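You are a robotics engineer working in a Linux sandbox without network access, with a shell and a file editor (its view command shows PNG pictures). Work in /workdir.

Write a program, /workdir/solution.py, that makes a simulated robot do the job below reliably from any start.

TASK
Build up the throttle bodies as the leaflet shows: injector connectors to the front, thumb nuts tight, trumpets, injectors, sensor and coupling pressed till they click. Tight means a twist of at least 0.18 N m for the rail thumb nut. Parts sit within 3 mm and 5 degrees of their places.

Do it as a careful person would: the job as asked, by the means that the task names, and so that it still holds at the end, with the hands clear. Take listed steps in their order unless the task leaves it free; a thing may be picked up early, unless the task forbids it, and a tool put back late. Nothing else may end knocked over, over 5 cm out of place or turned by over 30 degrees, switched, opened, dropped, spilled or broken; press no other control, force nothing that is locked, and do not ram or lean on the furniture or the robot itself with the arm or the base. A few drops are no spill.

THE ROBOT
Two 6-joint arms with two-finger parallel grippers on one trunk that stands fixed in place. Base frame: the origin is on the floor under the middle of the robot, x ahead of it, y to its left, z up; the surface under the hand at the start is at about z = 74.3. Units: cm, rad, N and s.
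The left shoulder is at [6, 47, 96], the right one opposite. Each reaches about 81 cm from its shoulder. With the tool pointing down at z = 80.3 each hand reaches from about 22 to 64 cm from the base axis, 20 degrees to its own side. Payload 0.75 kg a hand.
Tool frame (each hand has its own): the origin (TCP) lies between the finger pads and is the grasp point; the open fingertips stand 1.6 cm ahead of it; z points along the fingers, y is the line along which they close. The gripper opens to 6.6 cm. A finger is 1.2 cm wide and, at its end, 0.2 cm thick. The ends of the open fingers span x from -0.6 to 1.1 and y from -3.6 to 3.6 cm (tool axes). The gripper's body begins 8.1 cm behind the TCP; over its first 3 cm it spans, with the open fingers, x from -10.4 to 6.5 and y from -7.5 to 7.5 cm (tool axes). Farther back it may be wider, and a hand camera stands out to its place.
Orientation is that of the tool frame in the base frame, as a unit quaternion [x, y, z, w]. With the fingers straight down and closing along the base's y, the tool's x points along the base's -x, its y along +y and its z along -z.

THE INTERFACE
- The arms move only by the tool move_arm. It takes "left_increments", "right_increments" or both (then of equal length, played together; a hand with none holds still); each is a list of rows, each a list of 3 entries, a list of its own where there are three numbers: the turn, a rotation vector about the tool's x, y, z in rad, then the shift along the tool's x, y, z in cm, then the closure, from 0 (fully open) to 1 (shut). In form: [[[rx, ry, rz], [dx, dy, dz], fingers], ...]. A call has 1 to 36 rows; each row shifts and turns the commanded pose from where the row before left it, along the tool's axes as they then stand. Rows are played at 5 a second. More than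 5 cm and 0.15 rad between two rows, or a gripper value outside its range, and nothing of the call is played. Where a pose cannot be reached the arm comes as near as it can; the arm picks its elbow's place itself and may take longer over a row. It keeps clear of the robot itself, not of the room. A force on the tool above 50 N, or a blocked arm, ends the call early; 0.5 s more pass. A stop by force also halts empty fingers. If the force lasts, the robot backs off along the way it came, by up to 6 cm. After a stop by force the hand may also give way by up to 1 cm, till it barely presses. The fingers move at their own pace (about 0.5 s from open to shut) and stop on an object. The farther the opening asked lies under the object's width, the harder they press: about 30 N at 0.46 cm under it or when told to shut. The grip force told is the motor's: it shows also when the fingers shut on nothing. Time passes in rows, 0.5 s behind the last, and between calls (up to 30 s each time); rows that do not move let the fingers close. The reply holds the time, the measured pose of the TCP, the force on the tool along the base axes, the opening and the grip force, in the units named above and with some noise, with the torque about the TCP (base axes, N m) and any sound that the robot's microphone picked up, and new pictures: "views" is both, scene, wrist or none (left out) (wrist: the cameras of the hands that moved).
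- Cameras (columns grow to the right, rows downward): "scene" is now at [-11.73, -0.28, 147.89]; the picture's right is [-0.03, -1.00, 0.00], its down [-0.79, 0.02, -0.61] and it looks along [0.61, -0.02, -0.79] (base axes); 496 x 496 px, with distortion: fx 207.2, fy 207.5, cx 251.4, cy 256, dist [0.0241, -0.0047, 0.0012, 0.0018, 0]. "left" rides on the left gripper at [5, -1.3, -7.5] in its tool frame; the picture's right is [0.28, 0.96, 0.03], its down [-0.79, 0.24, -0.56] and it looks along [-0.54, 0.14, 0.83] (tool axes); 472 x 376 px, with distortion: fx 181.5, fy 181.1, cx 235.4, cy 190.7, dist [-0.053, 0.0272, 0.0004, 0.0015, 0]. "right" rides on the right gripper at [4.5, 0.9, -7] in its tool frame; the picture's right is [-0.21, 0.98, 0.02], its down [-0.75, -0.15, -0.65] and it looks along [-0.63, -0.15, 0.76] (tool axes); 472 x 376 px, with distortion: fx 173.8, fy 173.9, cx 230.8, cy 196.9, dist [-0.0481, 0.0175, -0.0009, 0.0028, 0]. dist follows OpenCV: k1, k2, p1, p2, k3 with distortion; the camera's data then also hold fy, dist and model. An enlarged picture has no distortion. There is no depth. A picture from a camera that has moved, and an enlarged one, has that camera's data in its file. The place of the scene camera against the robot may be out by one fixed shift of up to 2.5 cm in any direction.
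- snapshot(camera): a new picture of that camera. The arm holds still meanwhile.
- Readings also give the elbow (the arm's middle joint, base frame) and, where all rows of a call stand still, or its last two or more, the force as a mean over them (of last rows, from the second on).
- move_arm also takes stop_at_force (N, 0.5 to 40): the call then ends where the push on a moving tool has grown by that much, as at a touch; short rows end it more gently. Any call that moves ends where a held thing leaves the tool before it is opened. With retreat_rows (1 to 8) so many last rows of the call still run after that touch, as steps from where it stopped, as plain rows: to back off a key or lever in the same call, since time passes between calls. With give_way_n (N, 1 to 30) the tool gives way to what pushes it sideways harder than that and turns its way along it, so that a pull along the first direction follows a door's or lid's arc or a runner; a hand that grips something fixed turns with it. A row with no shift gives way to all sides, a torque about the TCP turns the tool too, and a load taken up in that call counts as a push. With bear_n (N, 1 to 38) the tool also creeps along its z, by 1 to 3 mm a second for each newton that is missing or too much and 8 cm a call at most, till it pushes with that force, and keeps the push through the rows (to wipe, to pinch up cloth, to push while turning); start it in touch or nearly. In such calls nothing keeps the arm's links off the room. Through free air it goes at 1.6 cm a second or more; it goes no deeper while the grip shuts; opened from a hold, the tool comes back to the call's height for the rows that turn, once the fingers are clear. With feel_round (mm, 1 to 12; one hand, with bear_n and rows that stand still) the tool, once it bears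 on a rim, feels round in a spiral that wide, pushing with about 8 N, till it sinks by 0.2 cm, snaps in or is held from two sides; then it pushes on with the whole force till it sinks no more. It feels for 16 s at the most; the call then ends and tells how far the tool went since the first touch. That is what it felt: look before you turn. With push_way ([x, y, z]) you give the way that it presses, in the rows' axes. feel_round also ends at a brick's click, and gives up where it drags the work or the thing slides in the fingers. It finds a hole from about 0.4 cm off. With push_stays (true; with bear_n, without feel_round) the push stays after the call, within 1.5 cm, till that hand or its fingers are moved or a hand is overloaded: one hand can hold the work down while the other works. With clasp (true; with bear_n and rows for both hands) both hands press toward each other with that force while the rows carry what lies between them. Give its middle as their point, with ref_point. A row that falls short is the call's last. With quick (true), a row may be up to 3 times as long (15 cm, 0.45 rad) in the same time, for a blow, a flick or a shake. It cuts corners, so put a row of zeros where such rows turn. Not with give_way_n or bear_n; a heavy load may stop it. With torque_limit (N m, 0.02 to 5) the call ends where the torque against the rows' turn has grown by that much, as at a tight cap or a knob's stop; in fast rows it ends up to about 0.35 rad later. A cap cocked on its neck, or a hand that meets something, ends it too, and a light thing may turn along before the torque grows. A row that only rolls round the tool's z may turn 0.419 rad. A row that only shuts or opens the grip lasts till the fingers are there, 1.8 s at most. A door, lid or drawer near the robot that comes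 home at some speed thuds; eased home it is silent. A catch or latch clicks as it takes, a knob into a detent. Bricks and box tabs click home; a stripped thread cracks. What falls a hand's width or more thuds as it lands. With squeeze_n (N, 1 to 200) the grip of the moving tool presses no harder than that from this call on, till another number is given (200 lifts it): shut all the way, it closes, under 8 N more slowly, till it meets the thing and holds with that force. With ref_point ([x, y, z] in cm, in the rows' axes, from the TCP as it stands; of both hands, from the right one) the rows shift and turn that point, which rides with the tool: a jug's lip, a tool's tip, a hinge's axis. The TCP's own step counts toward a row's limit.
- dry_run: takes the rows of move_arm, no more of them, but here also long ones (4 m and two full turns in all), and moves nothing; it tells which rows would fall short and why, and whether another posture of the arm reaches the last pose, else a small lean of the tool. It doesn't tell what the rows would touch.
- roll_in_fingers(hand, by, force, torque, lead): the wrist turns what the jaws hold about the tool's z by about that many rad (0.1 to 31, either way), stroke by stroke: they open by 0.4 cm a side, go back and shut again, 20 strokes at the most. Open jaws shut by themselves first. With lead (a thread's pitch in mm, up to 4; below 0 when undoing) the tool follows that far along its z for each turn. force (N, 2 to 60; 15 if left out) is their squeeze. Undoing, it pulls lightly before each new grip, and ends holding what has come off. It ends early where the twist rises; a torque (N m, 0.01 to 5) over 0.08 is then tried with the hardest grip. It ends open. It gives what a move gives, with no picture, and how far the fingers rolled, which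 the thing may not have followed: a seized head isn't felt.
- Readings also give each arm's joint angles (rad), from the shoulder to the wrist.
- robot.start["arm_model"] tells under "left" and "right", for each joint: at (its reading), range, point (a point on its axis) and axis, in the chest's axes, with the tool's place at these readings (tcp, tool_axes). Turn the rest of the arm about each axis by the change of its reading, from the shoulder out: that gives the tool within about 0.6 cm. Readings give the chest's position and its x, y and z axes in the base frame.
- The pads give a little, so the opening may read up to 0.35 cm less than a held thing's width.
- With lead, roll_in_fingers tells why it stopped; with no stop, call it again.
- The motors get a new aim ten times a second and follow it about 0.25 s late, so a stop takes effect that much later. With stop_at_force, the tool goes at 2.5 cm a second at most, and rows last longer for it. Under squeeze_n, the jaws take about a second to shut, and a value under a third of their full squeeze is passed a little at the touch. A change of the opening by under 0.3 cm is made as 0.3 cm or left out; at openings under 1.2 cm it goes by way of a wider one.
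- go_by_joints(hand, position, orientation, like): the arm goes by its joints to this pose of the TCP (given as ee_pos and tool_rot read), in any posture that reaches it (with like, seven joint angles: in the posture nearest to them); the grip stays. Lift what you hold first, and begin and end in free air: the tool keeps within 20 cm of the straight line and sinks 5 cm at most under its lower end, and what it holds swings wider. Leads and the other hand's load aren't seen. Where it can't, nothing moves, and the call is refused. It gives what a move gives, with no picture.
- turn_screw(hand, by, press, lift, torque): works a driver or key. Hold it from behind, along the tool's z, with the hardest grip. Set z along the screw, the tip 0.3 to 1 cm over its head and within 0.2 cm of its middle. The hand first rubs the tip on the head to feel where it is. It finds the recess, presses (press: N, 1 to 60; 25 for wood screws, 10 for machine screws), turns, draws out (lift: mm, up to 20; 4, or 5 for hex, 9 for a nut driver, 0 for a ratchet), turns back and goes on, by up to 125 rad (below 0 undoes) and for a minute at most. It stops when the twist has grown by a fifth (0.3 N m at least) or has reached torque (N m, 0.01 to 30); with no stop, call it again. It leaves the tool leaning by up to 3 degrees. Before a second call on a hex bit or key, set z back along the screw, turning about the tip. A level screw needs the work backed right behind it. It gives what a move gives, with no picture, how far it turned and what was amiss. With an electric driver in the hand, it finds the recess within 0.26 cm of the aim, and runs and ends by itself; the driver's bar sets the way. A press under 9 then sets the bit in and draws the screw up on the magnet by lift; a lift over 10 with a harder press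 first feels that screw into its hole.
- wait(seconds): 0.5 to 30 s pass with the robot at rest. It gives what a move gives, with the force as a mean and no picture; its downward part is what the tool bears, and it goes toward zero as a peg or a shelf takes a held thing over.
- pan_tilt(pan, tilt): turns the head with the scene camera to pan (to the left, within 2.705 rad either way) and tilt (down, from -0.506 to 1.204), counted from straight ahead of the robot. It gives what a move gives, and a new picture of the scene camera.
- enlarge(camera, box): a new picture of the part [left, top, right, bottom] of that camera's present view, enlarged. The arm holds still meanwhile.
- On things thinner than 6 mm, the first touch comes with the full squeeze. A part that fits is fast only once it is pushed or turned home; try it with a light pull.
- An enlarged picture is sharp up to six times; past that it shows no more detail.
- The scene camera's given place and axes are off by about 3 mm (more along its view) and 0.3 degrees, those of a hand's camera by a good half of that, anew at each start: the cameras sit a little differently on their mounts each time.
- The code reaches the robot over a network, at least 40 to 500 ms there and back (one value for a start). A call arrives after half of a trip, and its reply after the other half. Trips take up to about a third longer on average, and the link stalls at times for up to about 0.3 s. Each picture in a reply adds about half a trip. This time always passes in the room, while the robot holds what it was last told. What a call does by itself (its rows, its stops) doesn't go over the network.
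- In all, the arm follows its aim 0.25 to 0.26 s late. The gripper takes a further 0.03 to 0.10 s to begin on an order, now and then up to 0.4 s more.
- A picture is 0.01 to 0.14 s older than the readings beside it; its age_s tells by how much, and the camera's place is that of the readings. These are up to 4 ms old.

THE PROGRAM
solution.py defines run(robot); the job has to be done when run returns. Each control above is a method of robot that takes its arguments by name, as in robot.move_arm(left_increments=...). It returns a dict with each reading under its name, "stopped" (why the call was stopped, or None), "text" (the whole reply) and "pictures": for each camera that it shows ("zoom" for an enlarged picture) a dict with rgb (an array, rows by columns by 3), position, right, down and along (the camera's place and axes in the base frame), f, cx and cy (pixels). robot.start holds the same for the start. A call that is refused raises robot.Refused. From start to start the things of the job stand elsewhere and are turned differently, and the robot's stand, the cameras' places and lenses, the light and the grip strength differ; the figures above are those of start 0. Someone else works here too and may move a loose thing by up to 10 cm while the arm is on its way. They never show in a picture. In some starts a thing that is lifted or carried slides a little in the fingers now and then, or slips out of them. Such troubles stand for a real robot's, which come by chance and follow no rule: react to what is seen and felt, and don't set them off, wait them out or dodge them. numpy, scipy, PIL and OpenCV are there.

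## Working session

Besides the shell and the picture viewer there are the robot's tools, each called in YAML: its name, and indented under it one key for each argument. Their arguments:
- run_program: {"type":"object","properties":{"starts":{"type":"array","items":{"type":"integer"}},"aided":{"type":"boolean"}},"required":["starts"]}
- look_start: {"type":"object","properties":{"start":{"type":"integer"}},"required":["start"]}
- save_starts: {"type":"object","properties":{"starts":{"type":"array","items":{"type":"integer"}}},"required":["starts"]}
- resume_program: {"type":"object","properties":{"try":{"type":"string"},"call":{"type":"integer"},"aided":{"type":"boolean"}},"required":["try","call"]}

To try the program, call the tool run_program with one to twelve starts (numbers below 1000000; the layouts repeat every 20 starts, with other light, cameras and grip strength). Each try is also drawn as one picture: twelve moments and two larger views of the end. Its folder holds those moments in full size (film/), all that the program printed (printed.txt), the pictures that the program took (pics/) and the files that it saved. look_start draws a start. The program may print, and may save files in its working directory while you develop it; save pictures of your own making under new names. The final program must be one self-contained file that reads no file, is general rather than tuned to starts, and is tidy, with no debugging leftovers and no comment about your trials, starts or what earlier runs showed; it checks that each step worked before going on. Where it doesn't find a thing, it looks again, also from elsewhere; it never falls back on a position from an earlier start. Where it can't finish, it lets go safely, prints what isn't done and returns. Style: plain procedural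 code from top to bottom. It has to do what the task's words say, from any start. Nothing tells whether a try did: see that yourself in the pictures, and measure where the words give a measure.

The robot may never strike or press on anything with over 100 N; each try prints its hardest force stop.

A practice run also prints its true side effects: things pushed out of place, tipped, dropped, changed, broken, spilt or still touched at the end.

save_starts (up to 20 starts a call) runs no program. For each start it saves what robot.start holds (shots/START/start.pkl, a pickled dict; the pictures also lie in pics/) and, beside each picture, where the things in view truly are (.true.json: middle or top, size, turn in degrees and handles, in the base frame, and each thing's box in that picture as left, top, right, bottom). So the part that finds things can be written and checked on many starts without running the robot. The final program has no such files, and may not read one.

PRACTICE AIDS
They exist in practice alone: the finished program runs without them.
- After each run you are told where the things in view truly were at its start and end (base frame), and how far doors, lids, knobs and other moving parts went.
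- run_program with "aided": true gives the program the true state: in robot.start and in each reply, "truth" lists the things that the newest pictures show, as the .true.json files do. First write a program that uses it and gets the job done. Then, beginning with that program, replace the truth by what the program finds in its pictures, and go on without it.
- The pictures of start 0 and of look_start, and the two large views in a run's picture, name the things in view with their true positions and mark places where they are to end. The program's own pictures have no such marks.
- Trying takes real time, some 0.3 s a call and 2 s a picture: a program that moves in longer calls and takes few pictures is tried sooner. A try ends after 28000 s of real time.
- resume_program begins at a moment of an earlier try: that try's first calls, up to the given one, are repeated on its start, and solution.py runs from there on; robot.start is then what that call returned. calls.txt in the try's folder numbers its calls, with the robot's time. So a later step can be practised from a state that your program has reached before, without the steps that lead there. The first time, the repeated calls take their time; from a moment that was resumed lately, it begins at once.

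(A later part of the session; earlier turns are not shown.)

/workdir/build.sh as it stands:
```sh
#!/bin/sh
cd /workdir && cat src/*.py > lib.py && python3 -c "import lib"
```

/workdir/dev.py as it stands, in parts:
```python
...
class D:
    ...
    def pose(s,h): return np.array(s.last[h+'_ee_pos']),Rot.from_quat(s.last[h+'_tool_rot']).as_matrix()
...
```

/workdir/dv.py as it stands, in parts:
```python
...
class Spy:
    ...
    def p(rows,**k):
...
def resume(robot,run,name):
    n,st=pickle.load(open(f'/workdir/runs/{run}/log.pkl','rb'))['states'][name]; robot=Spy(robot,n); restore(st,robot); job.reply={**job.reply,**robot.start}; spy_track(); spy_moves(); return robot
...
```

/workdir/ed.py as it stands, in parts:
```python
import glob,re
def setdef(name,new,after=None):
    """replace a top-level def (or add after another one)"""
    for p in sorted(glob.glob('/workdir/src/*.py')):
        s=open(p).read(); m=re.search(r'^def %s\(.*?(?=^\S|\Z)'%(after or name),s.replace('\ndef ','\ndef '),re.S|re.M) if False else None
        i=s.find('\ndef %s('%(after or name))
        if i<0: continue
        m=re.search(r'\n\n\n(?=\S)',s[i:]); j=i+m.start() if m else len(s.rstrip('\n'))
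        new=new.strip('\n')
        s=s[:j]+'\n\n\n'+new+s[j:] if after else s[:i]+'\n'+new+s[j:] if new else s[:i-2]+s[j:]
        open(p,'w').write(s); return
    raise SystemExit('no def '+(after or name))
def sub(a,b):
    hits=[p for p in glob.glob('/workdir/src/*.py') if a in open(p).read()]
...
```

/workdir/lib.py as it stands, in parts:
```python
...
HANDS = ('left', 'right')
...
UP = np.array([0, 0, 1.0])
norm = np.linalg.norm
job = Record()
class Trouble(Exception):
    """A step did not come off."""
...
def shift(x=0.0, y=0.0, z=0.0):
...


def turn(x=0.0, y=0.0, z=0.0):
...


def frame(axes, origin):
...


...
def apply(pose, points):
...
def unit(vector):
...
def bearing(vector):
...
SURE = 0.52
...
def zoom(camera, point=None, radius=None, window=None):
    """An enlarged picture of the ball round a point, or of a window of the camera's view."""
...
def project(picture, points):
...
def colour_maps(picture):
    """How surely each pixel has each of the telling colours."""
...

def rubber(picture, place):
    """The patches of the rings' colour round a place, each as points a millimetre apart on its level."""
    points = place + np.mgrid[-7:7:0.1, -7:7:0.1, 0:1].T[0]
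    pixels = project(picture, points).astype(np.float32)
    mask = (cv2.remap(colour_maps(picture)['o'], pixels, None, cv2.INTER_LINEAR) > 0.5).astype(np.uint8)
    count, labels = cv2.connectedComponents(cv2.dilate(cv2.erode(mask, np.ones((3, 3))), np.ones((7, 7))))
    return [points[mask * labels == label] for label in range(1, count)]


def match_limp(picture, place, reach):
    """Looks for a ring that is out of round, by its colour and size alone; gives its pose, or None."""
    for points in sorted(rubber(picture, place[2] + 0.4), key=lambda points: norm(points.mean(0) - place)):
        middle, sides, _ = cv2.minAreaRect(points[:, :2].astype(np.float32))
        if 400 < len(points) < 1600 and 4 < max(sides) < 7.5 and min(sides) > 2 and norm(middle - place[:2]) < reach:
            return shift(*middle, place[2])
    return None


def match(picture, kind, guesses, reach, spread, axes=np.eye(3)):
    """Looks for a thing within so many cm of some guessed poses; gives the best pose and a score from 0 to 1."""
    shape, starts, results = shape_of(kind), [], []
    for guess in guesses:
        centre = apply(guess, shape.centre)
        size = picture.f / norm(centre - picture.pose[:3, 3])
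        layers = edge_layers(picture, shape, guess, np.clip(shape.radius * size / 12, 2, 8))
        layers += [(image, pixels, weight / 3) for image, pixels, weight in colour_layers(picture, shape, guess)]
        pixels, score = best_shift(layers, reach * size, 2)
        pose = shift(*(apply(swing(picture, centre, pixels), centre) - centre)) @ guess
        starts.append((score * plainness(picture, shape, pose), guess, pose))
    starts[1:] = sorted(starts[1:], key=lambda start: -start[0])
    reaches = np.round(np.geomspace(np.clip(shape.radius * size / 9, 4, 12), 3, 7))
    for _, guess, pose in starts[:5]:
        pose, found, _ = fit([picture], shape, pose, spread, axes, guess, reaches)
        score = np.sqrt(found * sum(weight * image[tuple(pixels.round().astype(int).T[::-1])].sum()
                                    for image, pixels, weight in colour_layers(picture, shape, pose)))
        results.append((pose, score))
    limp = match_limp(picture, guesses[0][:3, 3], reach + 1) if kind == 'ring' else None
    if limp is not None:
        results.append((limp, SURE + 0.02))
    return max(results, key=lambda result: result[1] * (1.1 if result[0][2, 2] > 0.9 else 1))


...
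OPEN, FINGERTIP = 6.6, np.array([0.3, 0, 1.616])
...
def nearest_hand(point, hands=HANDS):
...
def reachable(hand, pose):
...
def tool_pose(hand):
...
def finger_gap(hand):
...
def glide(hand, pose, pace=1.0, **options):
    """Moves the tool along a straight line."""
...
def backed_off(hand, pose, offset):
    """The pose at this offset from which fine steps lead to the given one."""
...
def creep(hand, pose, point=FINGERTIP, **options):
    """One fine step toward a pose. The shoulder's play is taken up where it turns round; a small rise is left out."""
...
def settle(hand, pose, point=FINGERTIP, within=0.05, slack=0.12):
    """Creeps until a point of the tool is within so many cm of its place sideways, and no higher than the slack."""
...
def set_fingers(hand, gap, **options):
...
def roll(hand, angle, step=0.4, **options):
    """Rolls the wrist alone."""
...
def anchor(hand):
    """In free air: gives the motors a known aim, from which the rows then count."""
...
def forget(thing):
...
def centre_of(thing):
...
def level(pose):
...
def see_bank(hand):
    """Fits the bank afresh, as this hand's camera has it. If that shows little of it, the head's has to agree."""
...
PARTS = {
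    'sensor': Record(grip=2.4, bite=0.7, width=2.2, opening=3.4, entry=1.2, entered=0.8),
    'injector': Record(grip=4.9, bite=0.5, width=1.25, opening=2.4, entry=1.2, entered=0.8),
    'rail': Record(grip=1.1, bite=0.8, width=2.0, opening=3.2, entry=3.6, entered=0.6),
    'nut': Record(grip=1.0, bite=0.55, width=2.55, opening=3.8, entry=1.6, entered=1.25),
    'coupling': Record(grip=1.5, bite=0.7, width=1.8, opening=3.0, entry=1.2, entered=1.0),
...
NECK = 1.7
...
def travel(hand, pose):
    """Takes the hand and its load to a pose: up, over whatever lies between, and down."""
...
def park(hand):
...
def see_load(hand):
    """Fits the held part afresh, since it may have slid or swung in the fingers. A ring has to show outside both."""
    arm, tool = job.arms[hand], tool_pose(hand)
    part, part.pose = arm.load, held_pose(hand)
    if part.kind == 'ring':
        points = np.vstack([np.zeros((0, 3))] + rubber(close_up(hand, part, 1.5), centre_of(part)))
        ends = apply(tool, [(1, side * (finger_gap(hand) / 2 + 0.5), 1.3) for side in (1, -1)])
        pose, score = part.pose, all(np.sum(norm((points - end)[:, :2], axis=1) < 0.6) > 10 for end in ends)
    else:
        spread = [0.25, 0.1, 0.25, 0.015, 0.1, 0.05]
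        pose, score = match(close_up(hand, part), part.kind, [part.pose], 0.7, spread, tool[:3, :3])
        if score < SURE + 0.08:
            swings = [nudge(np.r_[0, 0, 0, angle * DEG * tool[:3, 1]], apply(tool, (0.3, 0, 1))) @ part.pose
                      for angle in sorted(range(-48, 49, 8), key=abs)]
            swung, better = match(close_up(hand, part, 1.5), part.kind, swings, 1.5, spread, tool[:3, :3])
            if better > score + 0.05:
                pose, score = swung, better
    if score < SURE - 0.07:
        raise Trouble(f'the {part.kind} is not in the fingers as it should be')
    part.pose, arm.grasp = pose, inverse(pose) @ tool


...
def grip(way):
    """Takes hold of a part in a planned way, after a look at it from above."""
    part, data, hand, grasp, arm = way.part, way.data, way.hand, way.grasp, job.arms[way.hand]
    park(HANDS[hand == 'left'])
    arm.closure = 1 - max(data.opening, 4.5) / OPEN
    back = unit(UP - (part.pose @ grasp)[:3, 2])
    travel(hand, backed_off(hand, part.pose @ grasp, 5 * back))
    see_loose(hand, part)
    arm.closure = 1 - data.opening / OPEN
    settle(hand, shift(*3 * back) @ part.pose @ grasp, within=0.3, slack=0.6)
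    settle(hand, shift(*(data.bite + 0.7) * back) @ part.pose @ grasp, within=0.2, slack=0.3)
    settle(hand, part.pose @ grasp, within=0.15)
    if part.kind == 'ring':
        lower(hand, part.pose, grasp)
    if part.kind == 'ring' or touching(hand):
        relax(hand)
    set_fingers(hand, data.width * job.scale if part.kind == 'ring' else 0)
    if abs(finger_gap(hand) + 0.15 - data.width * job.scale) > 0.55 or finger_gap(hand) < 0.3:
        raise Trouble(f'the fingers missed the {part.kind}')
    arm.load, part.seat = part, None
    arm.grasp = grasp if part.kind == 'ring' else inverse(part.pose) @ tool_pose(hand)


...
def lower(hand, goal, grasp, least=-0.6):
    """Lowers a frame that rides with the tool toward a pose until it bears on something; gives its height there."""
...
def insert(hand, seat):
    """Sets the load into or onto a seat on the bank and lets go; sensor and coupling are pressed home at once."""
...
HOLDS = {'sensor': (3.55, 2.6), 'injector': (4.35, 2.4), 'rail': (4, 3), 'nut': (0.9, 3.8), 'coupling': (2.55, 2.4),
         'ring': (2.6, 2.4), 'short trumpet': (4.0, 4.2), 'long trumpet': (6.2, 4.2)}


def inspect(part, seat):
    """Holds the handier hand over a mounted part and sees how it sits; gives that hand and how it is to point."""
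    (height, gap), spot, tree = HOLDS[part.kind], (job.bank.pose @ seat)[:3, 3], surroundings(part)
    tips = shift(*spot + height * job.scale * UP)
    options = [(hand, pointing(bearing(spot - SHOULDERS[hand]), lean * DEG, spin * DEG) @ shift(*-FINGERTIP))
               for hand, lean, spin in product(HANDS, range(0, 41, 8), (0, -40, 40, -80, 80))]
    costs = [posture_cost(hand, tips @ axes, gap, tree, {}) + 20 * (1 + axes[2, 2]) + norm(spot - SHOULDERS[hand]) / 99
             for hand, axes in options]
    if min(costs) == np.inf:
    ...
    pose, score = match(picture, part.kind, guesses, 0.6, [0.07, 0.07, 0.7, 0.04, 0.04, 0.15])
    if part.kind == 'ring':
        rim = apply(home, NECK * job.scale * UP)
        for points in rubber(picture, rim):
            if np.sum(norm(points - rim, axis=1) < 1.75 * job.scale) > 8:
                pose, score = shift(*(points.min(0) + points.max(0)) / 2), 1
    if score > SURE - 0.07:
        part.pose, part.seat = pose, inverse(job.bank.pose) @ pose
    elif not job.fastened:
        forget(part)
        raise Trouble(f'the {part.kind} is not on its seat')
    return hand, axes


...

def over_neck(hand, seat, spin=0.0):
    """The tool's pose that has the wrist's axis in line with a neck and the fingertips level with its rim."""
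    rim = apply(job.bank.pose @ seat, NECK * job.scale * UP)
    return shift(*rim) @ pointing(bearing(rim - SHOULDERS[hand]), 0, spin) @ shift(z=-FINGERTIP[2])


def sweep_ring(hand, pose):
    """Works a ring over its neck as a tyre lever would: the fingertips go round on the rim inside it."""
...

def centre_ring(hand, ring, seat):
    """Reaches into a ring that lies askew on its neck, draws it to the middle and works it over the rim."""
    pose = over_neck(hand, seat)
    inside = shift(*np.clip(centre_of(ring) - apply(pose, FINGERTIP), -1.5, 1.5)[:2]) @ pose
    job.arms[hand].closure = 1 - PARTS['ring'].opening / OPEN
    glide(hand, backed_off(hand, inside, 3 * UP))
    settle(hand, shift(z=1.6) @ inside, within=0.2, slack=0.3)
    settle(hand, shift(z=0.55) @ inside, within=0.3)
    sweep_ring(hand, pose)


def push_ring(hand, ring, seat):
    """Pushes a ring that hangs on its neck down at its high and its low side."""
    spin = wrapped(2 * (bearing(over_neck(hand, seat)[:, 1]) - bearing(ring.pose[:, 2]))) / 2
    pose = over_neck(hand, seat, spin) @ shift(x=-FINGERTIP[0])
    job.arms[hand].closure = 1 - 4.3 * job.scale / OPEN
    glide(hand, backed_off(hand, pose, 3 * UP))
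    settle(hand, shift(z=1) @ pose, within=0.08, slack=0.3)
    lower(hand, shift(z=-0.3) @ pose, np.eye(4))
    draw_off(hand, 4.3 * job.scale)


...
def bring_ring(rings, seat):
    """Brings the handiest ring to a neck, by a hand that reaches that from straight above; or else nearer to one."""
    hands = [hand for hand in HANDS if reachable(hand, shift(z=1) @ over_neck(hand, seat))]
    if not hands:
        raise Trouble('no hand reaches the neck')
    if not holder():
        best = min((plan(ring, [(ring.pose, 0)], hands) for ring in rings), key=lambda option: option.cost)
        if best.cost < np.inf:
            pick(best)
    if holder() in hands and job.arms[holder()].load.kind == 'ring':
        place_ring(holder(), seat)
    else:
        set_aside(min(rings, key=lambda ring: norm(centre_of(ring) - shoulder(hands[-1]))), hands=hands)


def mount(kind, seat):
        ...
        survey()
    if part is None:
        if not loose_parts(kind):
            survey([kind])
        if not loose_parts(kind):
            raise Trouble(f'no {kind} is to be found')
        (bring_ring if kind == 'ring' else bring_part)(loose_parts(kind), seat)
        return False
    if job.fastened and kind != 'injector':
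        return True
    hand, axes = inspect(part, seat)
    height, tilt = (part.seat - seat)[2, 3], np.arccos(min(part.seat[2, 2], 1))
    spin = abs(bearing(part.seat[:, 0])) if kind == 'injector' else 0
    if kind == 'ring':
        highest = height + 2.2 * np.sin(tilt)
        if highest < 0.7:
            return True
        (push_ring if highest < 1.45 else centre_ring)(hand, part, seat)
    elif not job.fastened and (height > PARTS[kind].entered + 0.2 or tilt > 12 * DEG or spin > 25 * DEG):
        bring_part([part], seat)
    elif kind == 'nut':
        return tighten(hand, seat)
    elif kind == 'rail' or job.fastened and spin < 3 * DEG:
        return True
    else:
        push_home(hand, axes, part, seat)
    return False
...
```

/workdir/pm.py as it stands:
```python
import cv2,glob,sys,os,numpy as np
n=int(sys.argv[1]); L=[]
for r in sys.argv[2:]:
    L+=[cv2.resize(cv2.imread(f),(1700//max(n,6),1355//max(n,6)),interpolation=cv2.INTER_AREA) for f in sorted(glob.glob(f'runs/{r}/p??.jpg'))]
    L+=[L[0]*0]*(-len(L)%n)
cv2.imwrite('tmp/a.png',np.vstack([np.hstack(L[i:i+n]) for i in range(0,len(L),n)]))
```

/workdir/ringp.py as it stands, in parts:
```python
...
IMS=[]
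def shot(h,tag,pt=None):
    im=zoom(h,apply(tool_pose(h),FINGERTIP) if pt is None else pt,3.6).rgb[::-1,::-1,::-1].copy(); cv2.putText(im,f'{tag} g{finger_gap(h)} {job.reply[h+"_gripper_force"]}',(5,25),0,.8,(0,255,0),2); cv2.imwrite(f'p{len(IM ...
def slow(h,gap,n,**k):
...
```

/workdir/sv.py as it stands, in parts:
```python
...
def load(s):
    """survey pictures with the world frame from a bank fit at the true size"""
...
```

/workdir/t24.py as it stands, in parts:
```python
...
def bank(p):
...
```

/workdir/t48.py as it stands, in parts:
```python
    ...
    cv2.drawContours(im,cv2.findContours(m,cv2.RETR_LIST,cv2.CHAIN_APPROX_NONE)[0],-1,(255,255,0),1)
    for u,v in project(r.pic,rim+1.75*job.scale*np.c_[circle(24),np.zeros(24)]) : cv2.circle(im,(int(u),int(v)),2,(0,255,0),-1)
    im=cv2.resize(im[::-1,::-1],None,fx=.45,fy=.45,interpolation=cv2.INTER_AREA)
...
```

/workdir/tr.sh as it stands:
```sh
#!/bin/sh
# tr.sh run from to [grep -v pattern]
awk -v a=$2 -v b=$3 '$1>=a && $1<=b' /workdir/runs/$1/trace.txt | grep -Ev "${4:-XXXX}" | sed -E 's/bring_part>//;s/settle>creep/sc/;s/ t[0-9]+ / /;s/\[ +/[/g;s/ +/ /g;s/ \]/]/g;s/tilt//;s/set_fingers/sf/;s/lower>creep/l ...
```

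```bash
cd /workdir; sed -i 's/np.c_\[circle(24),np.zeros(24)\]/np.pad(circle(2,.5),((0,0),(0,1)))/' t48.py; python3 t48.py
```

```text
69
```

View /workdir/tmp/a.png

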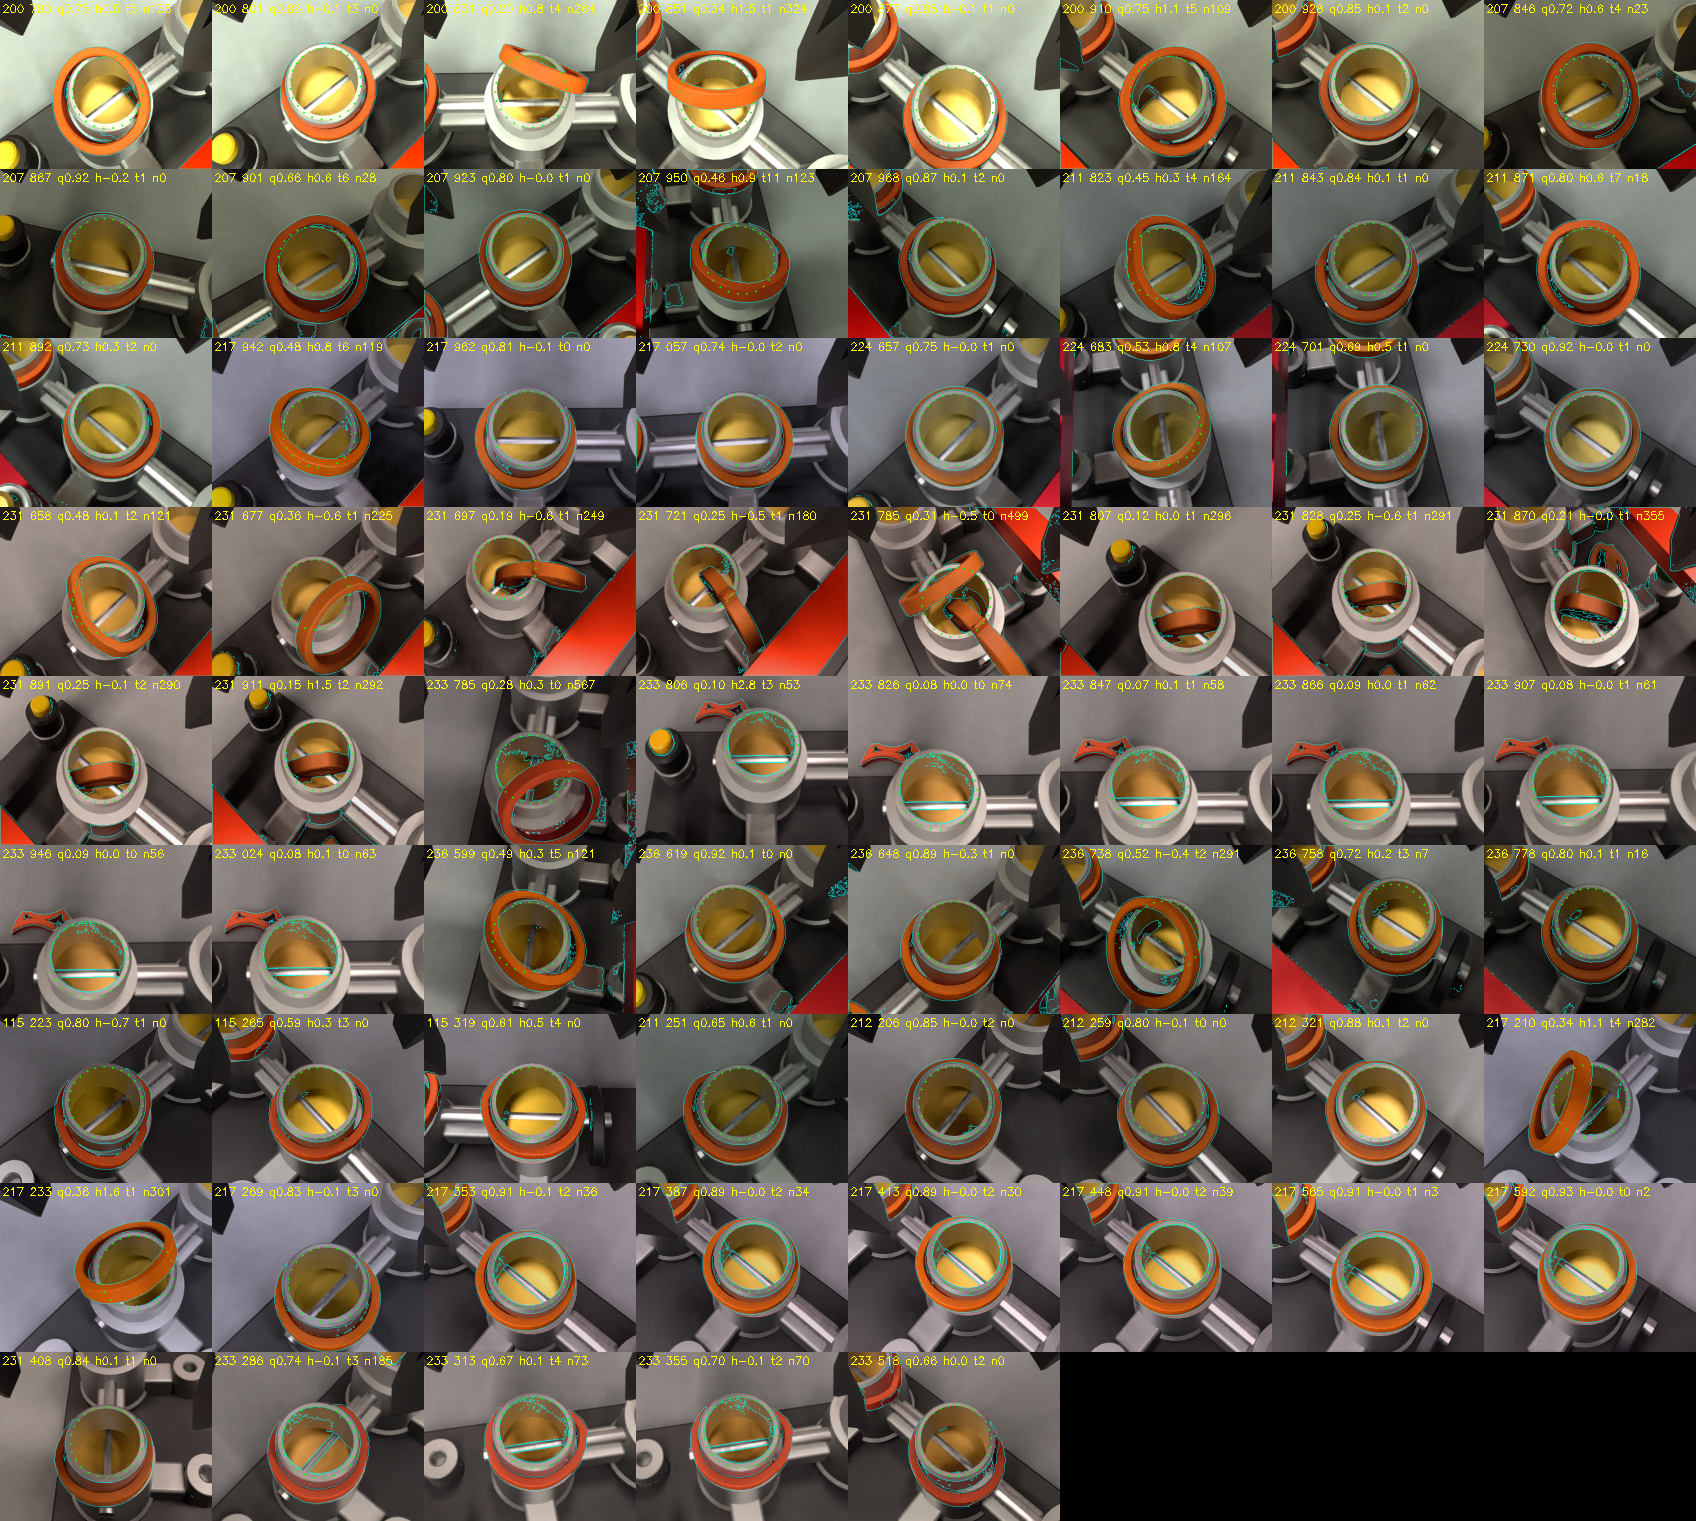

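```bash
cd /workdir; cat > t49.py <<'E'
import sys,glob,pickle; sys.path.insert(0,'/workdir')
from dv import *
def rubber2(picture, place, least):
    points = place + np.mgrid[-7:7:0.1, -7:7:0.1, 0:1].T[0]
    pixels = project(picture, points).astype(np.float32)
    im=cv2.remap((picture.rgb/job.greys[picture.camera]).astype(np.float32),pixels,None,cv2.INTER_LINEAR)
    o=cv2.remap(colour_maps(picture)['o'], pixels, None, cv2.INTER_LINEAR) > 0.5
    red=im[...,0]/(im[...,1]+.02)
    mask = (o&(red>least)).astype(np.uint8)
    count, labels = cv2.connectedComponents(cv2.dilate(cv2.erode(mask, np.ones((3, 3))), np.ones((7, 7))))
    d=norm(points-place,axis=2)
    return [points[mask * labels == label] for label in range(1, count)], np.percentile(red[d<1.4],[50,98]), np.percentile(red[o&(d>2.1)&(d<2.8)],[10,50]) if (o&(d>2.1)&(d<2.8)).any() else 0
last=None
for f in pickle.load(open('tmp/insp.pkl','rb')):
    r=pickle.load(open(f,'rb')); job.scale=r.scale; job.greys=r.greys; job.shapes={}
    small=cv2.resize(r.pic.rgb,(24,20),interpolation=cv2.INTER_AREA).astype(float)
    if last is not None and abs(small-last).mean()<9: continue
    last=small
    home=r.guesses[2][:3,3]; rim=home+NECK*job.scale*UP
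    P,bore,ring=rubber2(r.pic,rim,1.7); p=(np.vstack([np.zeros((0,3))]+P)-rim)[:,:2]/job.scale; d=norm(p,axis=1)
    eye=r.pic.pose[:3,3]-rim; away=-unit(eye[:2]); c=p@away/np.maximum(d,1e-6)
    print(f[14:17],f[-7:-4],'q%.2f'%r.q,'bore',bore.round(1),'ring',np.round(ring,1),'rim',((d>1.5)&(d<1.8)).sum(),'far',((d>2.05)&(d<2.6)&(c>.7)).sum(),'round',len(set((bearing(p[(d>1.9)&(d<3)].T)*18/np.pi).round()%36)),'view%.0f'%np.degrees(np.arctan2(norm(eye[:2]),eye[2])))
E
python3 t49.py | sed 's/ \+/ /g'; python3 rl.py 039 042 | grep P
```

```text
200 780 q0.75 bore [1.2 1.8] ring [1.6 1.8] rim 14 far 0 round 18 view19
200 801 q0.86 bore [1.1 1.2] ring [1.6 2. ] rim 0 far 0 round 22 view19
200 831 q0.20 bore [1.2 1.9] ring [1.5 2.1] rim 70 far 47 round 9 view19
200 851 q0.34 bore [1.2 2.2] ring [1.6 2.2] rim 58 far 96 round 19 view18
200 877 q0.88 bore [1.2 1.2] ring [1.5 2. ] rim 0 far 0 round 20 view18
200 910 q0.75 bore [1.2 1.9] ring [1.6 2.2] rim 71 far 71 round 36 view21
200 928 q0.85 bore [1.2 1.3] ring [1.7 2.1] rim 0 far 7 round 24 view21
207 846 q0.72 bore [1.2 1.3] ring [1.8 2.3] rim 38 far 149 round 36 view21
207 867 q0.92 bore [1.1 1.3] ring [1.8 2.3] rim 0 far 0 round 23 view21
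207 901 q0.66 bore [1.2 1.3] ring [2. 2.4] rim 44 far 121 round 36 view27
207 923 q0.80 bore [1.2 1.3] ring [1.6 2.4] rim 0 far 0 round 21 view20
207 950 q0.46 bore [1.3 2.5] ring [1.6 2.5] rim 101 far 1 round 28 view23
207 968 q0.87 bore [1.2 1.3] ring [2. 2.4] rim 0 far 2 round 22 view22
211 823 q0.45 bore [1.2 2.3] ring [1.4 2.3] rim 95 far 111 round 29 view21
211 843 q0.84 bore [1.1 1.2] ring [1.6 2.2] rim 0 far 0 round 19 view21
211 871 q0.80 bore [1.2 1.4] ring [1.8 2.2] rim 34 far 55 round 36 view19
211 892 q0.73 bore [1.2 1.2] ring [1.5 2.2] rim 0 far 0 round 23 view20
217 942 q0.48 bore [1.2 2.1] ring [1.5 2.2] rim 102 far 50 round 32 view18
217 962 q0.81 bore [1.2 1.3] ring [1.8 2. ] rim 0 far 0 round 20 view18
217 057 q0.74 bore [1.2 1.3] ring [1.9 2.1] rim 0 far 0 round 21 view18
224 657 q0.75 bore [1.1 1.2] ring [1.5 1.7] rim 0 far 0 round 15 view21
224 683 q0.53 bore [1.1 1.7] ring [1.4 1.7] rim 60 far 0 round 23 view20
224 701 q0.69 bore [1.1 1.2] ring [1.4 1.7] rim 0 far 0 round 5 view19
224 730 q0.92 bore [1.1 1.1] ring [1.4 1.7] rim 0 far 0 round 0 view20
231 658 q0.48 bore [1.2 1.9] ring [1.5 1.9] rim 86 far 93 round 28 view21
231 677 q0.36 bore [1.3 2. ] ring [1.8 2.1] rim 44 far 0 round 14 view19
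231 697 q0.19 bore [1.3 4. ] ring [1.8 1.9] rim 31 far 0 round 5 view20
231 721 q0.25 bore [1.3 3.2] ring [1.7 1.8] rim 28 far 0 round 4 view21
231 785 q0.31 bore [1.8 2.8] ring [1.2 1.7] rim 93 far 56 round 14 view20
231 807 q0.12 bore [1.3 3.4] ring [1.2 1.4] rim 27 far 0 round 0 view18
231 828 q0.25 bore [1.3 3.2] ring [1.2 1.4] rim 24 far 0 round 0 view18
231 870 q0.21 bore [1.5 4.2] ring [1.2 1.8] rim 23 far 46 round 9 view19
231 891 q0.25 bore [1.3 3.1] ring [1.2 1.4] rim 22 far 0 round 0 view17
231 911 q0.15 bore [1.3 3.4] ring [1.2 1.4] rim 22 far 0 round 0 view18
233 785 q0.28 bore [1.5 3.1] ring [2. 2.8] rim 60 far 0 round 9 view23
233 806 q0.10 bore [1.4 1.5] ring [2.3 2.6] rim 0 far 12 round 3 view20
233 826 q0.08 bore [1.4 1.5] ring [2.4 2.6] rim 0 far 20 round 4 view20
233 847 q0.07 bore [1.4 1.5] ring [2.4 2.7] rim 0 far 3 round 3 view20
233 866 q0.09 bore [1.4 1.5] ring [2.5 2.7] rim 0 far 19 round 4 view20
233 907 q0.08 bore [1.4 1.5] ring [2.4 2.7] rim 0 far 5 round 3 view20
233 946 q0.09 bore [1.4 1.5] ring [2.4 2.7] rim 0 far 19 round 4 view20
233 024 q0.08 bore [1.4 1.5] ring [2.5 2.7] rim 0 far 19 round 4 view20
236 599 q0.49 bore [1.3 2.1] ring [1.4 2.1] rim 92 far 115 round 36 view24
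236 619 q0.92 bore [1.3 1.3] ring [1.5 2. ] rim 0 far 0 round 20 view22
236 648 q0.89 bore [1.2 1.3] ring [1.7 2.1] rim 0 far 0 round 18 view29
236 738 q0.52 bore [1.4 2.4] ring [1.9 2.3] rim 80 far 35 round 24 view18
236 758 q0.72 bore [1.3 1.8] ring [1.5 2.1] rim 5 far 0 round 22 view18
236 778 q0.80 bore [1.3 1.8] ring [1.5 2.1] rim 0 far 0 round 21 view19
115 223 q0.80 bore [1.2 1.4] ring [1.6 2.4] rim 0 far 0 round 17 view20
115 265 q0.59 bore [1.2 1.5] ring [1.9 2.4] rim 0 far 0 round 23 view22
115 319 q0.61 bore [1.2 1.5] ring [1.5 2.5] rim 0 far 0 round 24 view21
211 251 q0.65 bore [1.1 1.2] ring [1.8 2.2] rim 0 far 0 round 21 view22
212 206 q0.85 bore [1.2 1.7] ring [1.5 1.9] rim 0 far 0 round 18 view19
212 259 q0.80 bore [1.3 1.4] ring [1.6 2. ] rim 0 far 0 round 18 view20
212 321 q0.88 bore [1.3 1.4] ring [1.4 1.9] rim 0 far 6 round 22 view19
217 210 q0.34 bore [1.5 2.4] ring [1.9 2.2] rim 54 far 81 round 17 view20
217 233 q0.36 bore [1.3 2.3] ring [1.9 2.2] rim 65 far 167 round 23 view19
217 269 q0.83 bore [1.2 1.3] ring [1.7 2.1] rim 0 far 0 round 20 view20
217 353 q0.91 bore [1.3 1.4] ring [1.9 2.3] rim 0 far 4 round 22 view21
217 387 q0.89 bore [1.3 1.4] ring [2. 2.3] rim 0 far 4 round 22 view21
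217 413 q0.89 bore [1.3 1.4] ring [1.9 2.3] rim 0 far 4 round 21 view21
217 448 q0.91 bore [1.3 1.4] ring [1.9 2.3] rim 0 far 4 round 22 view22
217 565 q0.91 bore [1.3 1.4] ring [1.9 2.2] rim 0 far 8 round 23 view21
217 592 q0.93 bore [1.3 1.4] ring [1.9 2.3] rim 0 far 0 round 22 view22
231 408 q0.84 bore [1.3 1.4] ring [1.6 1.9] rim 0 far 0 round 18 view23
233 286 q0.74 bore [1.4 1.5] ring [1.9 2.6] rim 0 far 12 round 25 view22
233 313 q0.67 bore [1.4 1.5] ring [1.9 2.5] rim 0 far 0 round 23 view21
233 355 q0.70 bore [1.4 1.5] ring [2.1 2.5] rim 0 far 0 round 23 view20
233 518 q0.66 bore [1.3 1.5] ring [2.1 2.4] rim 0 far 0 round 18 view21
```

```bash
cd /workdir; cp -r src old/src_ctx7; cat > e8.py <<'E'
from ed import *
setdef('rubber','''
def rubber(picture, place):
    """The patches of the rings' colour round a place, each as points a millimetre apart on its level.

    They have to be redder than what shows at the place itself, which may be the brass of a bore.
    """
    points = place + np.mgrid[-7:7:0.1, -7:7:0.1, 0:1].T[0]
    pixels = project(picture, points).astype(np.float32)
    colours = cv2.remap(picture.rgb, pixels, None, cv2.INTER_LINEAR) / job.greys[picture.camera]
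    redness = colours[..., 0] / (colours[..., 1] + 0.02)
    least = 1.25 * min(np.median(redness[norm(points - place, axis=2) < 1.4]), 1.4)
    orange = cv2.remap(colour_maps(picture)['o'], pixels, None, cv2.INTER_LINEAR)
    mask = ((orange > 0.5) & (redness > least)).astype(np.uint8)
    count, labels = cv2.connectedComponents(cv2.dilate(cv2.erode(mask, np.ones((3, 3))), np.ones((7, 7))))
    return [points[mask * labels == label] for label in range(1, count)]
''')
setdef('match_limp','''
def match_limp(picture, place, reach):
    """Looks for a ring that is out of round, as a hollow patch of its colour and size; gives its pose, or None."""
    for points in sorted(rubber(picture, place + 0.4 * UP), key=lambda points: norm(points.mean(0) - place)):
        middle, sides, _ = cv2.minAreaRect(points[:, :2].astype(np.float32))
        hollow = 400 < len(points) < 68 * np.prod(sides)
        if hollow and 4 < max(sides) < 7.5 and min(sides) > 2 and norm(middle - place[:2]) < reach:
            return shift(*middle, place[2])
    return None
''')
sub("results.append((limp, SURE + 0.02))","results.append((frame(guesses[0][:3, :3], limp[:3, 3]), SURE + 0.13))")
sub("""    settle(hand, part.pose @ grasp, within=0.15)
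    if part.kind == 'ring':
        lower(hand, part.pose, grasp)
""","""    if part.kind == 'ring':
        lower(hand, part.pose, grasp, -1.5)
    else:
        settle(hand, part.pose @ grasp, within=0.15)
""")
sub("""    if part.kind == 'ring':
        rim = apply(home, NECK * job.scale * UP)
        for points in rubber(picture, rim):
            if np.sum(norm(points - rim, axis=1) < 1.75 * job.scale) > 8:
                pose, score = shift(*(points.min(0) + points.max(0)) / 2), 1
""","")
sub("""         'ring': (2.6, 2.4), 'short""","""         'short""")
setdef('push_ring','')
setdef('centre_ring','''
def centre_ring(hand, offset, seat):
    """Reaches into a ring that lies askew on its neck, draws it to the middle and works it over the rim."""
    pose = over_neck(hand, seat)
    inside = shift(*np.clip(offset, -1.5, 1.5)) @ pose
    job.arms[hand].closure = 1 - PARTS['ring'].opening / OPEN
    glide(hand, backed_off(hand, inside, 3 * UP))
    settle(hand, shift(z=1.6) @ inside, within=0.2, slack=0.3)
    settle(hand, shift(z=0.55) @ inside, within=0.3)
    sweep_ring(hand, pose)
''')
setdef('check_ring','''
def check_ring(ring, seat):
    """Tells whether a ring lies round its neck and clear of the rim. One that lies askew is worked on again."""
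    hand = nearest_hand(centre_of(ring), neck_hands(seat))
    hover(hand, shift(z=1) @ over_neck(hand, seat))
    rim = apply(job.bank.pose @ seat, NECK * job.scale * UP)
    points = (np.vstack([rim] + rubber(zoom(hand, rim, 4.5), rim)) - rim)[:, :2]
    radii = norm(points, axis=1) / job.scale
    if np.sum(abs(radii - 1.65) < 0.15) > 15:
        centre_ring(hand, (points[radii < 4].min(0) + points[radii < 4].max(0)) / 2, seat)
        return False
    if np.sum(abs(radii - 2.3) < 0.4) < 150:
        forget(ring)
        raise Trouble('the ring is not on its neck')
    return True
''',after='centre_ring')
setdef('neck_hands','''
def neck_hands(seat):
    """The hands that reach a neck from straight above."""
    hands = [hand for hand in HANDS if reachable(hand, shift(z=1) @ over_neck(hand, seat))]
    if not hands:
        raise Trouble('no hand reaches the neck')
    return hands
''',after='over_neck')
sub("""def inspect(part, seat):""",'''def hover(hand, pose):
    """Holds a hand open above a pose over the bank, with the other hand out of the way."""
    park(HANDS[hand == 'left'])
    job.arms[hand].closure = 1 - 5.5 / OPEN
    travel(hand, backed_off(hand, pose, 4.5 * UP))
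    see_bank(hand)


def inspect(part, seat):''')
sub("""    park(HANDS[hand == 'left'])
    job.arms[hand].closure = 1 - 5.5 / OPEN
    travel(hand, backed_off(hand, tips @ axes, 4.5 * UP))
    see_bank(hand)
""","""    hover(hand, tips @ axes)
""")
sub('''    """Brings the handiest ring to a neck, by a hand that reaches that from straight above; or else nearer to one."""
    hands = [hand for hand in HANDS if reachable(hand, shift(z=1) @ over_neck(hand, seat))]
    if not hands:
        raise Trouble('no hand reaches the neck')
''','''    """Brings the handiest ring to a neck, or else nearer to a hand that reaches the neck."""
    hands = neck_hands(seat)
''')
sub("""    if job.fastened and kind != 'injector':
        return True
""","""    if kind == 'ring':
        return check_ring(part, seat)
    if job.fastened and kind != 'injector':
        return True
""")
sub("""    if kind == 'ring':
        highest = height + 2.2 * np.sin(tilt)
        if highest < 0.7:
            return True
        (push_ring if highest < 1.45 else centre_ring)(hand, part, seat)
    elif not job""","""    if not job""")
sub("'rail': Record(grip=1.1, bite=0.8,","'rail': Record(grip=1.4, bite=0.8,")
E
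python3 e8.py; python3 - <<'E'
import sys; sys.path.insert(0,'/workdir')
from ed import *
sub("gives its pose, or None.\"\"\"\n    for points in sorted(rubber","gives its place, or None.\"\"\"\n    for points in sorted(rubber")
sub("            return shift(*middle, place[2])","            return np.r_[middle, place[2]]")
sub("frame(guesses[0][:3, :3], limp[:3, 3])","frame(guesses[0][:3, :3], limp)")
E
./build.sh; cat > t49.py <<'E'
import sys,glob,pickle; sys.path.insert(0,'/workdir')
from dv import *
last=None
for f in pickle.load(open('tmp/insp.pkl','rb')):
    r=pickle.load(open(f,'rb')); job.scale=r.scale; job.greys=r.greys; job.shapes={}
    small=cv2.resize(r.pic.rgb,(24,20),interpolation=cv2.INTER_AREA).astype(float)
    if last is not None and abs(small-last).mean()<9: continue
    last=small
    home=r.guesses[2][:3,3]; rim=home+NECK*job.scale*UP
    p=(np.vstack([rim]+rubber(r.pic,rim))-rim)[:,:2]/job.scale; d=norm(p,axis=1)
    print(f[14:17],f[-7:-4],np.sum(abs(d-1.65)<.15),np.sum(abs(d-2.3)<.4),end=' | ')
E
python3 t49.py
cat > solution.py <<'E'
import sys; sys.path.insert(0,'/workdir')
from ringp import *
def sh(h,tag):
    im=zoom(h,apply(tool_pose(h),FINGERTIP),7).rgb[::-1,::-1,::-1].copy(); cv2.putText(im,f'{tag} g{finger_gap(h)}',(5,25),0,.8,(0,255,0),2); cv2.imwrite(f'p{len(IMS):02d}.jpg',im); IMS.append(1)
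def run(robot):
    robot=resume(robot,'043_start231','-2'); h='left'; job.arms[h].closure=1-3.2/OPEN; anchor(h); T=tool_pose(h)
    sh(h,'start'); shot(h,'near')
    set_fingers(h,6.6); sh(h,'wide')
    for a in (.4,-.8,.8,-.4): roll(h,a)
    sh(h,'rolled')
    creep(h,shift(z=-3.3)@T); set_fingers(h,0); set_fingers(h,4); creep(h,T); sh(h,'regripped')
    creep(h,shift(z=-3.4)@T); roll(h,.4); roll(h,-.4); creep(h,T); sh(h,'table roll')
    creep(h,shift(z=-3.2)@T); glide(h,shift(z=-2)@T@turn(y=.3)); glide(h,shift(z=-2)@T@turn(y=-.3)); glide(h,T); sh(h,'pitched')
E
```

```text
200 780 95 566 | 200 801 0 410 | 200 831 73 178 | 200 851 59 340 | 200 877 0 382 | 200 910 76 621 | 200 928 0 424 | 207 846 39 670 | 207 867 0 377 | 207 901 46 666 | 207 923 0 391 | 207 950 101 361 | 207 968 0 406 | 211 823 95 421 | 211 843 0 340 | 211 871 36 611 | 211 892 0 381 | 217 942 103 423 | 217 962 0 377 | 217 057 0 375 | 224 657 0 313 | 224 683 97 448 | 224 701 0 341 | 224 730 0 342 | 231 658 87 415 | 231 677 46 131 | 231 697 32 81 | 231 721 28 63 | 231 785 90 206 | 231 807 27 0 | 231 828 24 0 | 231 870 19 100 | 231 891 24 0 | 231 911 24 0 | 233 785 57 103 | 233 806 0 37 | 233 826 0 53 | 233 847 0 30 | 233 866 0 52 | 233 907 0 37 | 233 946 0 45 | 233 024 0 51 | 236 599 93 526 | 236 619 0 380 | 236 648 0 361 | 236 738 80 309 | 236 758 6 377 | 236 778 0 416 | 115 223 0 259 | 115 265 0 441 | 115 319 0 443 | 211 251 0 387 | 212 206 0 314 | 212 259 0 350 | 212 321 0 363 | 217 210 54 287 | 217 233 65 439 | 217 269 0 383 | 217 353 0 400 | 217 387 0 400 | 217 413 0 405 | 217 448 0 413 | 217 565 0 420 | 217 592 0 417 | 231 408 0 308 | 233 286 0 324 | 233 313 0 344 | 233 355 0 341 | 233 518 0 245 | 
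```

resume_program:
  try: "043_start231"
  call: 116

```text
start 231: the program ran to its end; ended at 180 s after 25 calls; force stops 0; side effects: the hand isn't clear of tb rail; picture: runs/045_start231/film.png
truly, at the start (base frame, cm): trumpet seal ring middle [40.4, -21.1, 73.6]; trumpet seal ring middle [64.4, -48.4, 73.6]; trumpet seal ring middle [70.4, -25.7, 73.6]; fuel rail middle [38.5, 16.6, 74.8], turned -73.0 degrees; short intake trumpet middle [45.1, -54.7, 75.2], turned 51.0 degrees; green injector middle [58.9, 26.0, 76.4], turned -90.0 degrees; long intake trumpet middle [61.1, -29.0, 76.2], turned -48.0 degrees; green injector middle [58.8, 21.6, 76.4], turned -90.0 degrees; short intake trumpet middle [54.8, -43.0, 75.2], turned 100.0 degrees; green injector middle [58.8, 17.2, 76.4], turned -90.0 degrees; air pressure sensor middle [59.4, 30.5, 75.8], turned -90.0 degrees; fuel coupling middle [44.2, 15.3, 74.9], turned 95.0 degrees; rail thumb nut middle [53.9, 23.4, 74.0], turned 108.0 degrees; rail thumb nut middle [50.5, 29.2, 74.0], turned 52.0 degrees; throttle body bank middle [52.1, -6.3, 78.1], turned -91.0 degrees
truly, at the end (base frame, cm): trumpet seal ring middle [40.4, -21.1, 73.6]; trumpet seal ring middle [64.4, -48.4, 73.6]; trumpet seal ring middle [70.4, -25.7, 73.6]; fuel rail middle [34.8, 23.3, 74.8], turned 3.0 degrees; short intake trumpet middle [45.1, -54.7, 75.2], turned 51.0 degrees; green injector middle [58.9, 26.0, 76.4], turned -90.0 degrees; long intake trumpet middle [61.1, -29.0, 76.2], turned -48.0 degrees; green injector middle [58.8, 21.6, 76.4], turned -90.0 degrees; short intake trumpet middle [54.8, -43.0, 75.2], turned 100.0 degrees; green injector middle [58.8, 17.2, 76.4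], turned -90.0 degrees; air pressure sensor middle [59.4, 30.5, 75.8], turned -90.0 degrees; fuel coupling middle [44.2, 15.3, 74.9], turned 95.0 degrees; rail thumb nut middle [53.9, 23.4, 74.0], turned 108.0 degrees; rail thumb nut middle [50.5, 29.2, 74.0], turned 52.0 degrees; throttle body bank middle [52.1, -6.3, 78.1], turned -91.0 degrees
```

```bash
cd /workdir; rm -f tmp/a.png; python3 pm.py 4 045_start231; ./tr.sh 045_start231 0 999 | cut -c1-110
```

```text
65 sf l - p[-27.9 -18.8 3.46] [-0.2 -0.1] yaw-87.1 F[0 0 -2] gap6.57 g0.0 T-0.01 
67 roll l - p[-28.03 -18.76 3.47] [-0.2 -0.1] yaw-109.8 F[0 0 -2] gap6.57 g0.0 T0.02 
68 roll l - p[-27.78 -18.78 3.46] [-0.2 -0.2] yaw-64.3 F[-1 0 -2] gap6.57 g0.0 T0.01 
69 roll l - p[-28.04 -18.77 3.47] [-0.2 -0.1] yaw-109.8 F[0 0 -2] gap6.57 g0.1 T0.0 
70 roll l - p[-27.82 -18.89 3.47] [-0. -0.3] yaw-87.1 F[1 0 -1] gap6.57 g0.0 T-0.03 
72 creep l - p[-28.01 -18.82 0.36] [-0.6 -0.3] yaw-87.2 F[-4 2 0] gap6.57 g0.1 T0.0 
73 sf l - p[-28.09 -18.91 0.25] [-0.7 -0.4] yaw-87.3 F[-4 4 2] gap1.79 g30.8 T0.01 
74 sf l - p[-28.1 -18.93 0.25] [-0.8 -0.5] yaw-87.3 F[1 -1 0] gap3.99 g0.0 T-0.04 
75 creep l - p[-28.01 -18.75 3.39] [-0.4 -0.] yaw-86.8 F[1 0 -6] gap3.99 g0.0 T0.02 
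77 creep l - p[-28.04 -18.96 0.18] [-0.4 -0.8] yaw-87.5 F[-3 2 2] gap3.99 g0.1 T-0.02 
78 roll l - p[-28.1 -18.75 0.17] [-0.3 -0.3] yaw-109.7 F[-1 1 2] gap3.99 g0.0 T0.05 
79 roll l - p[-27.93 -18.82 0.15] [-0.1 -0.4] yaw-87.9 F[-1 0 2] gap3.99 g0.1 T-0.03 
80 creep l - p[-27.92 -18.72 3.53] [-0.4 -0.] yaw-86.6 F[4 -2 -5] gap3.99 g0.1 T0.04 
82 creep l - p[-28.12 -19. 0.18] [-1.1 -0.8] yaw-86.8 F[-3 2 1] gap3.99 g0.2 T0.02 
83 glide l - p[-27.89 -19.16 1.7] [0.7 -17.2] yaw-86.8 F[-7 5 2] gap3.99 g0.2 T0.0 
84 glide l - p[-27.97 -18.19 1.47] [-1. 16.9] yaw-86.9 F[5 -5 -4] gap3.99 g0.0 T0.09 
85 glide l - p[-27.9 -18.81 3.59] [0. -0.1] yaw-87.1 F[-5 4 1] gap3.99 g0.1 T-0.01 
```

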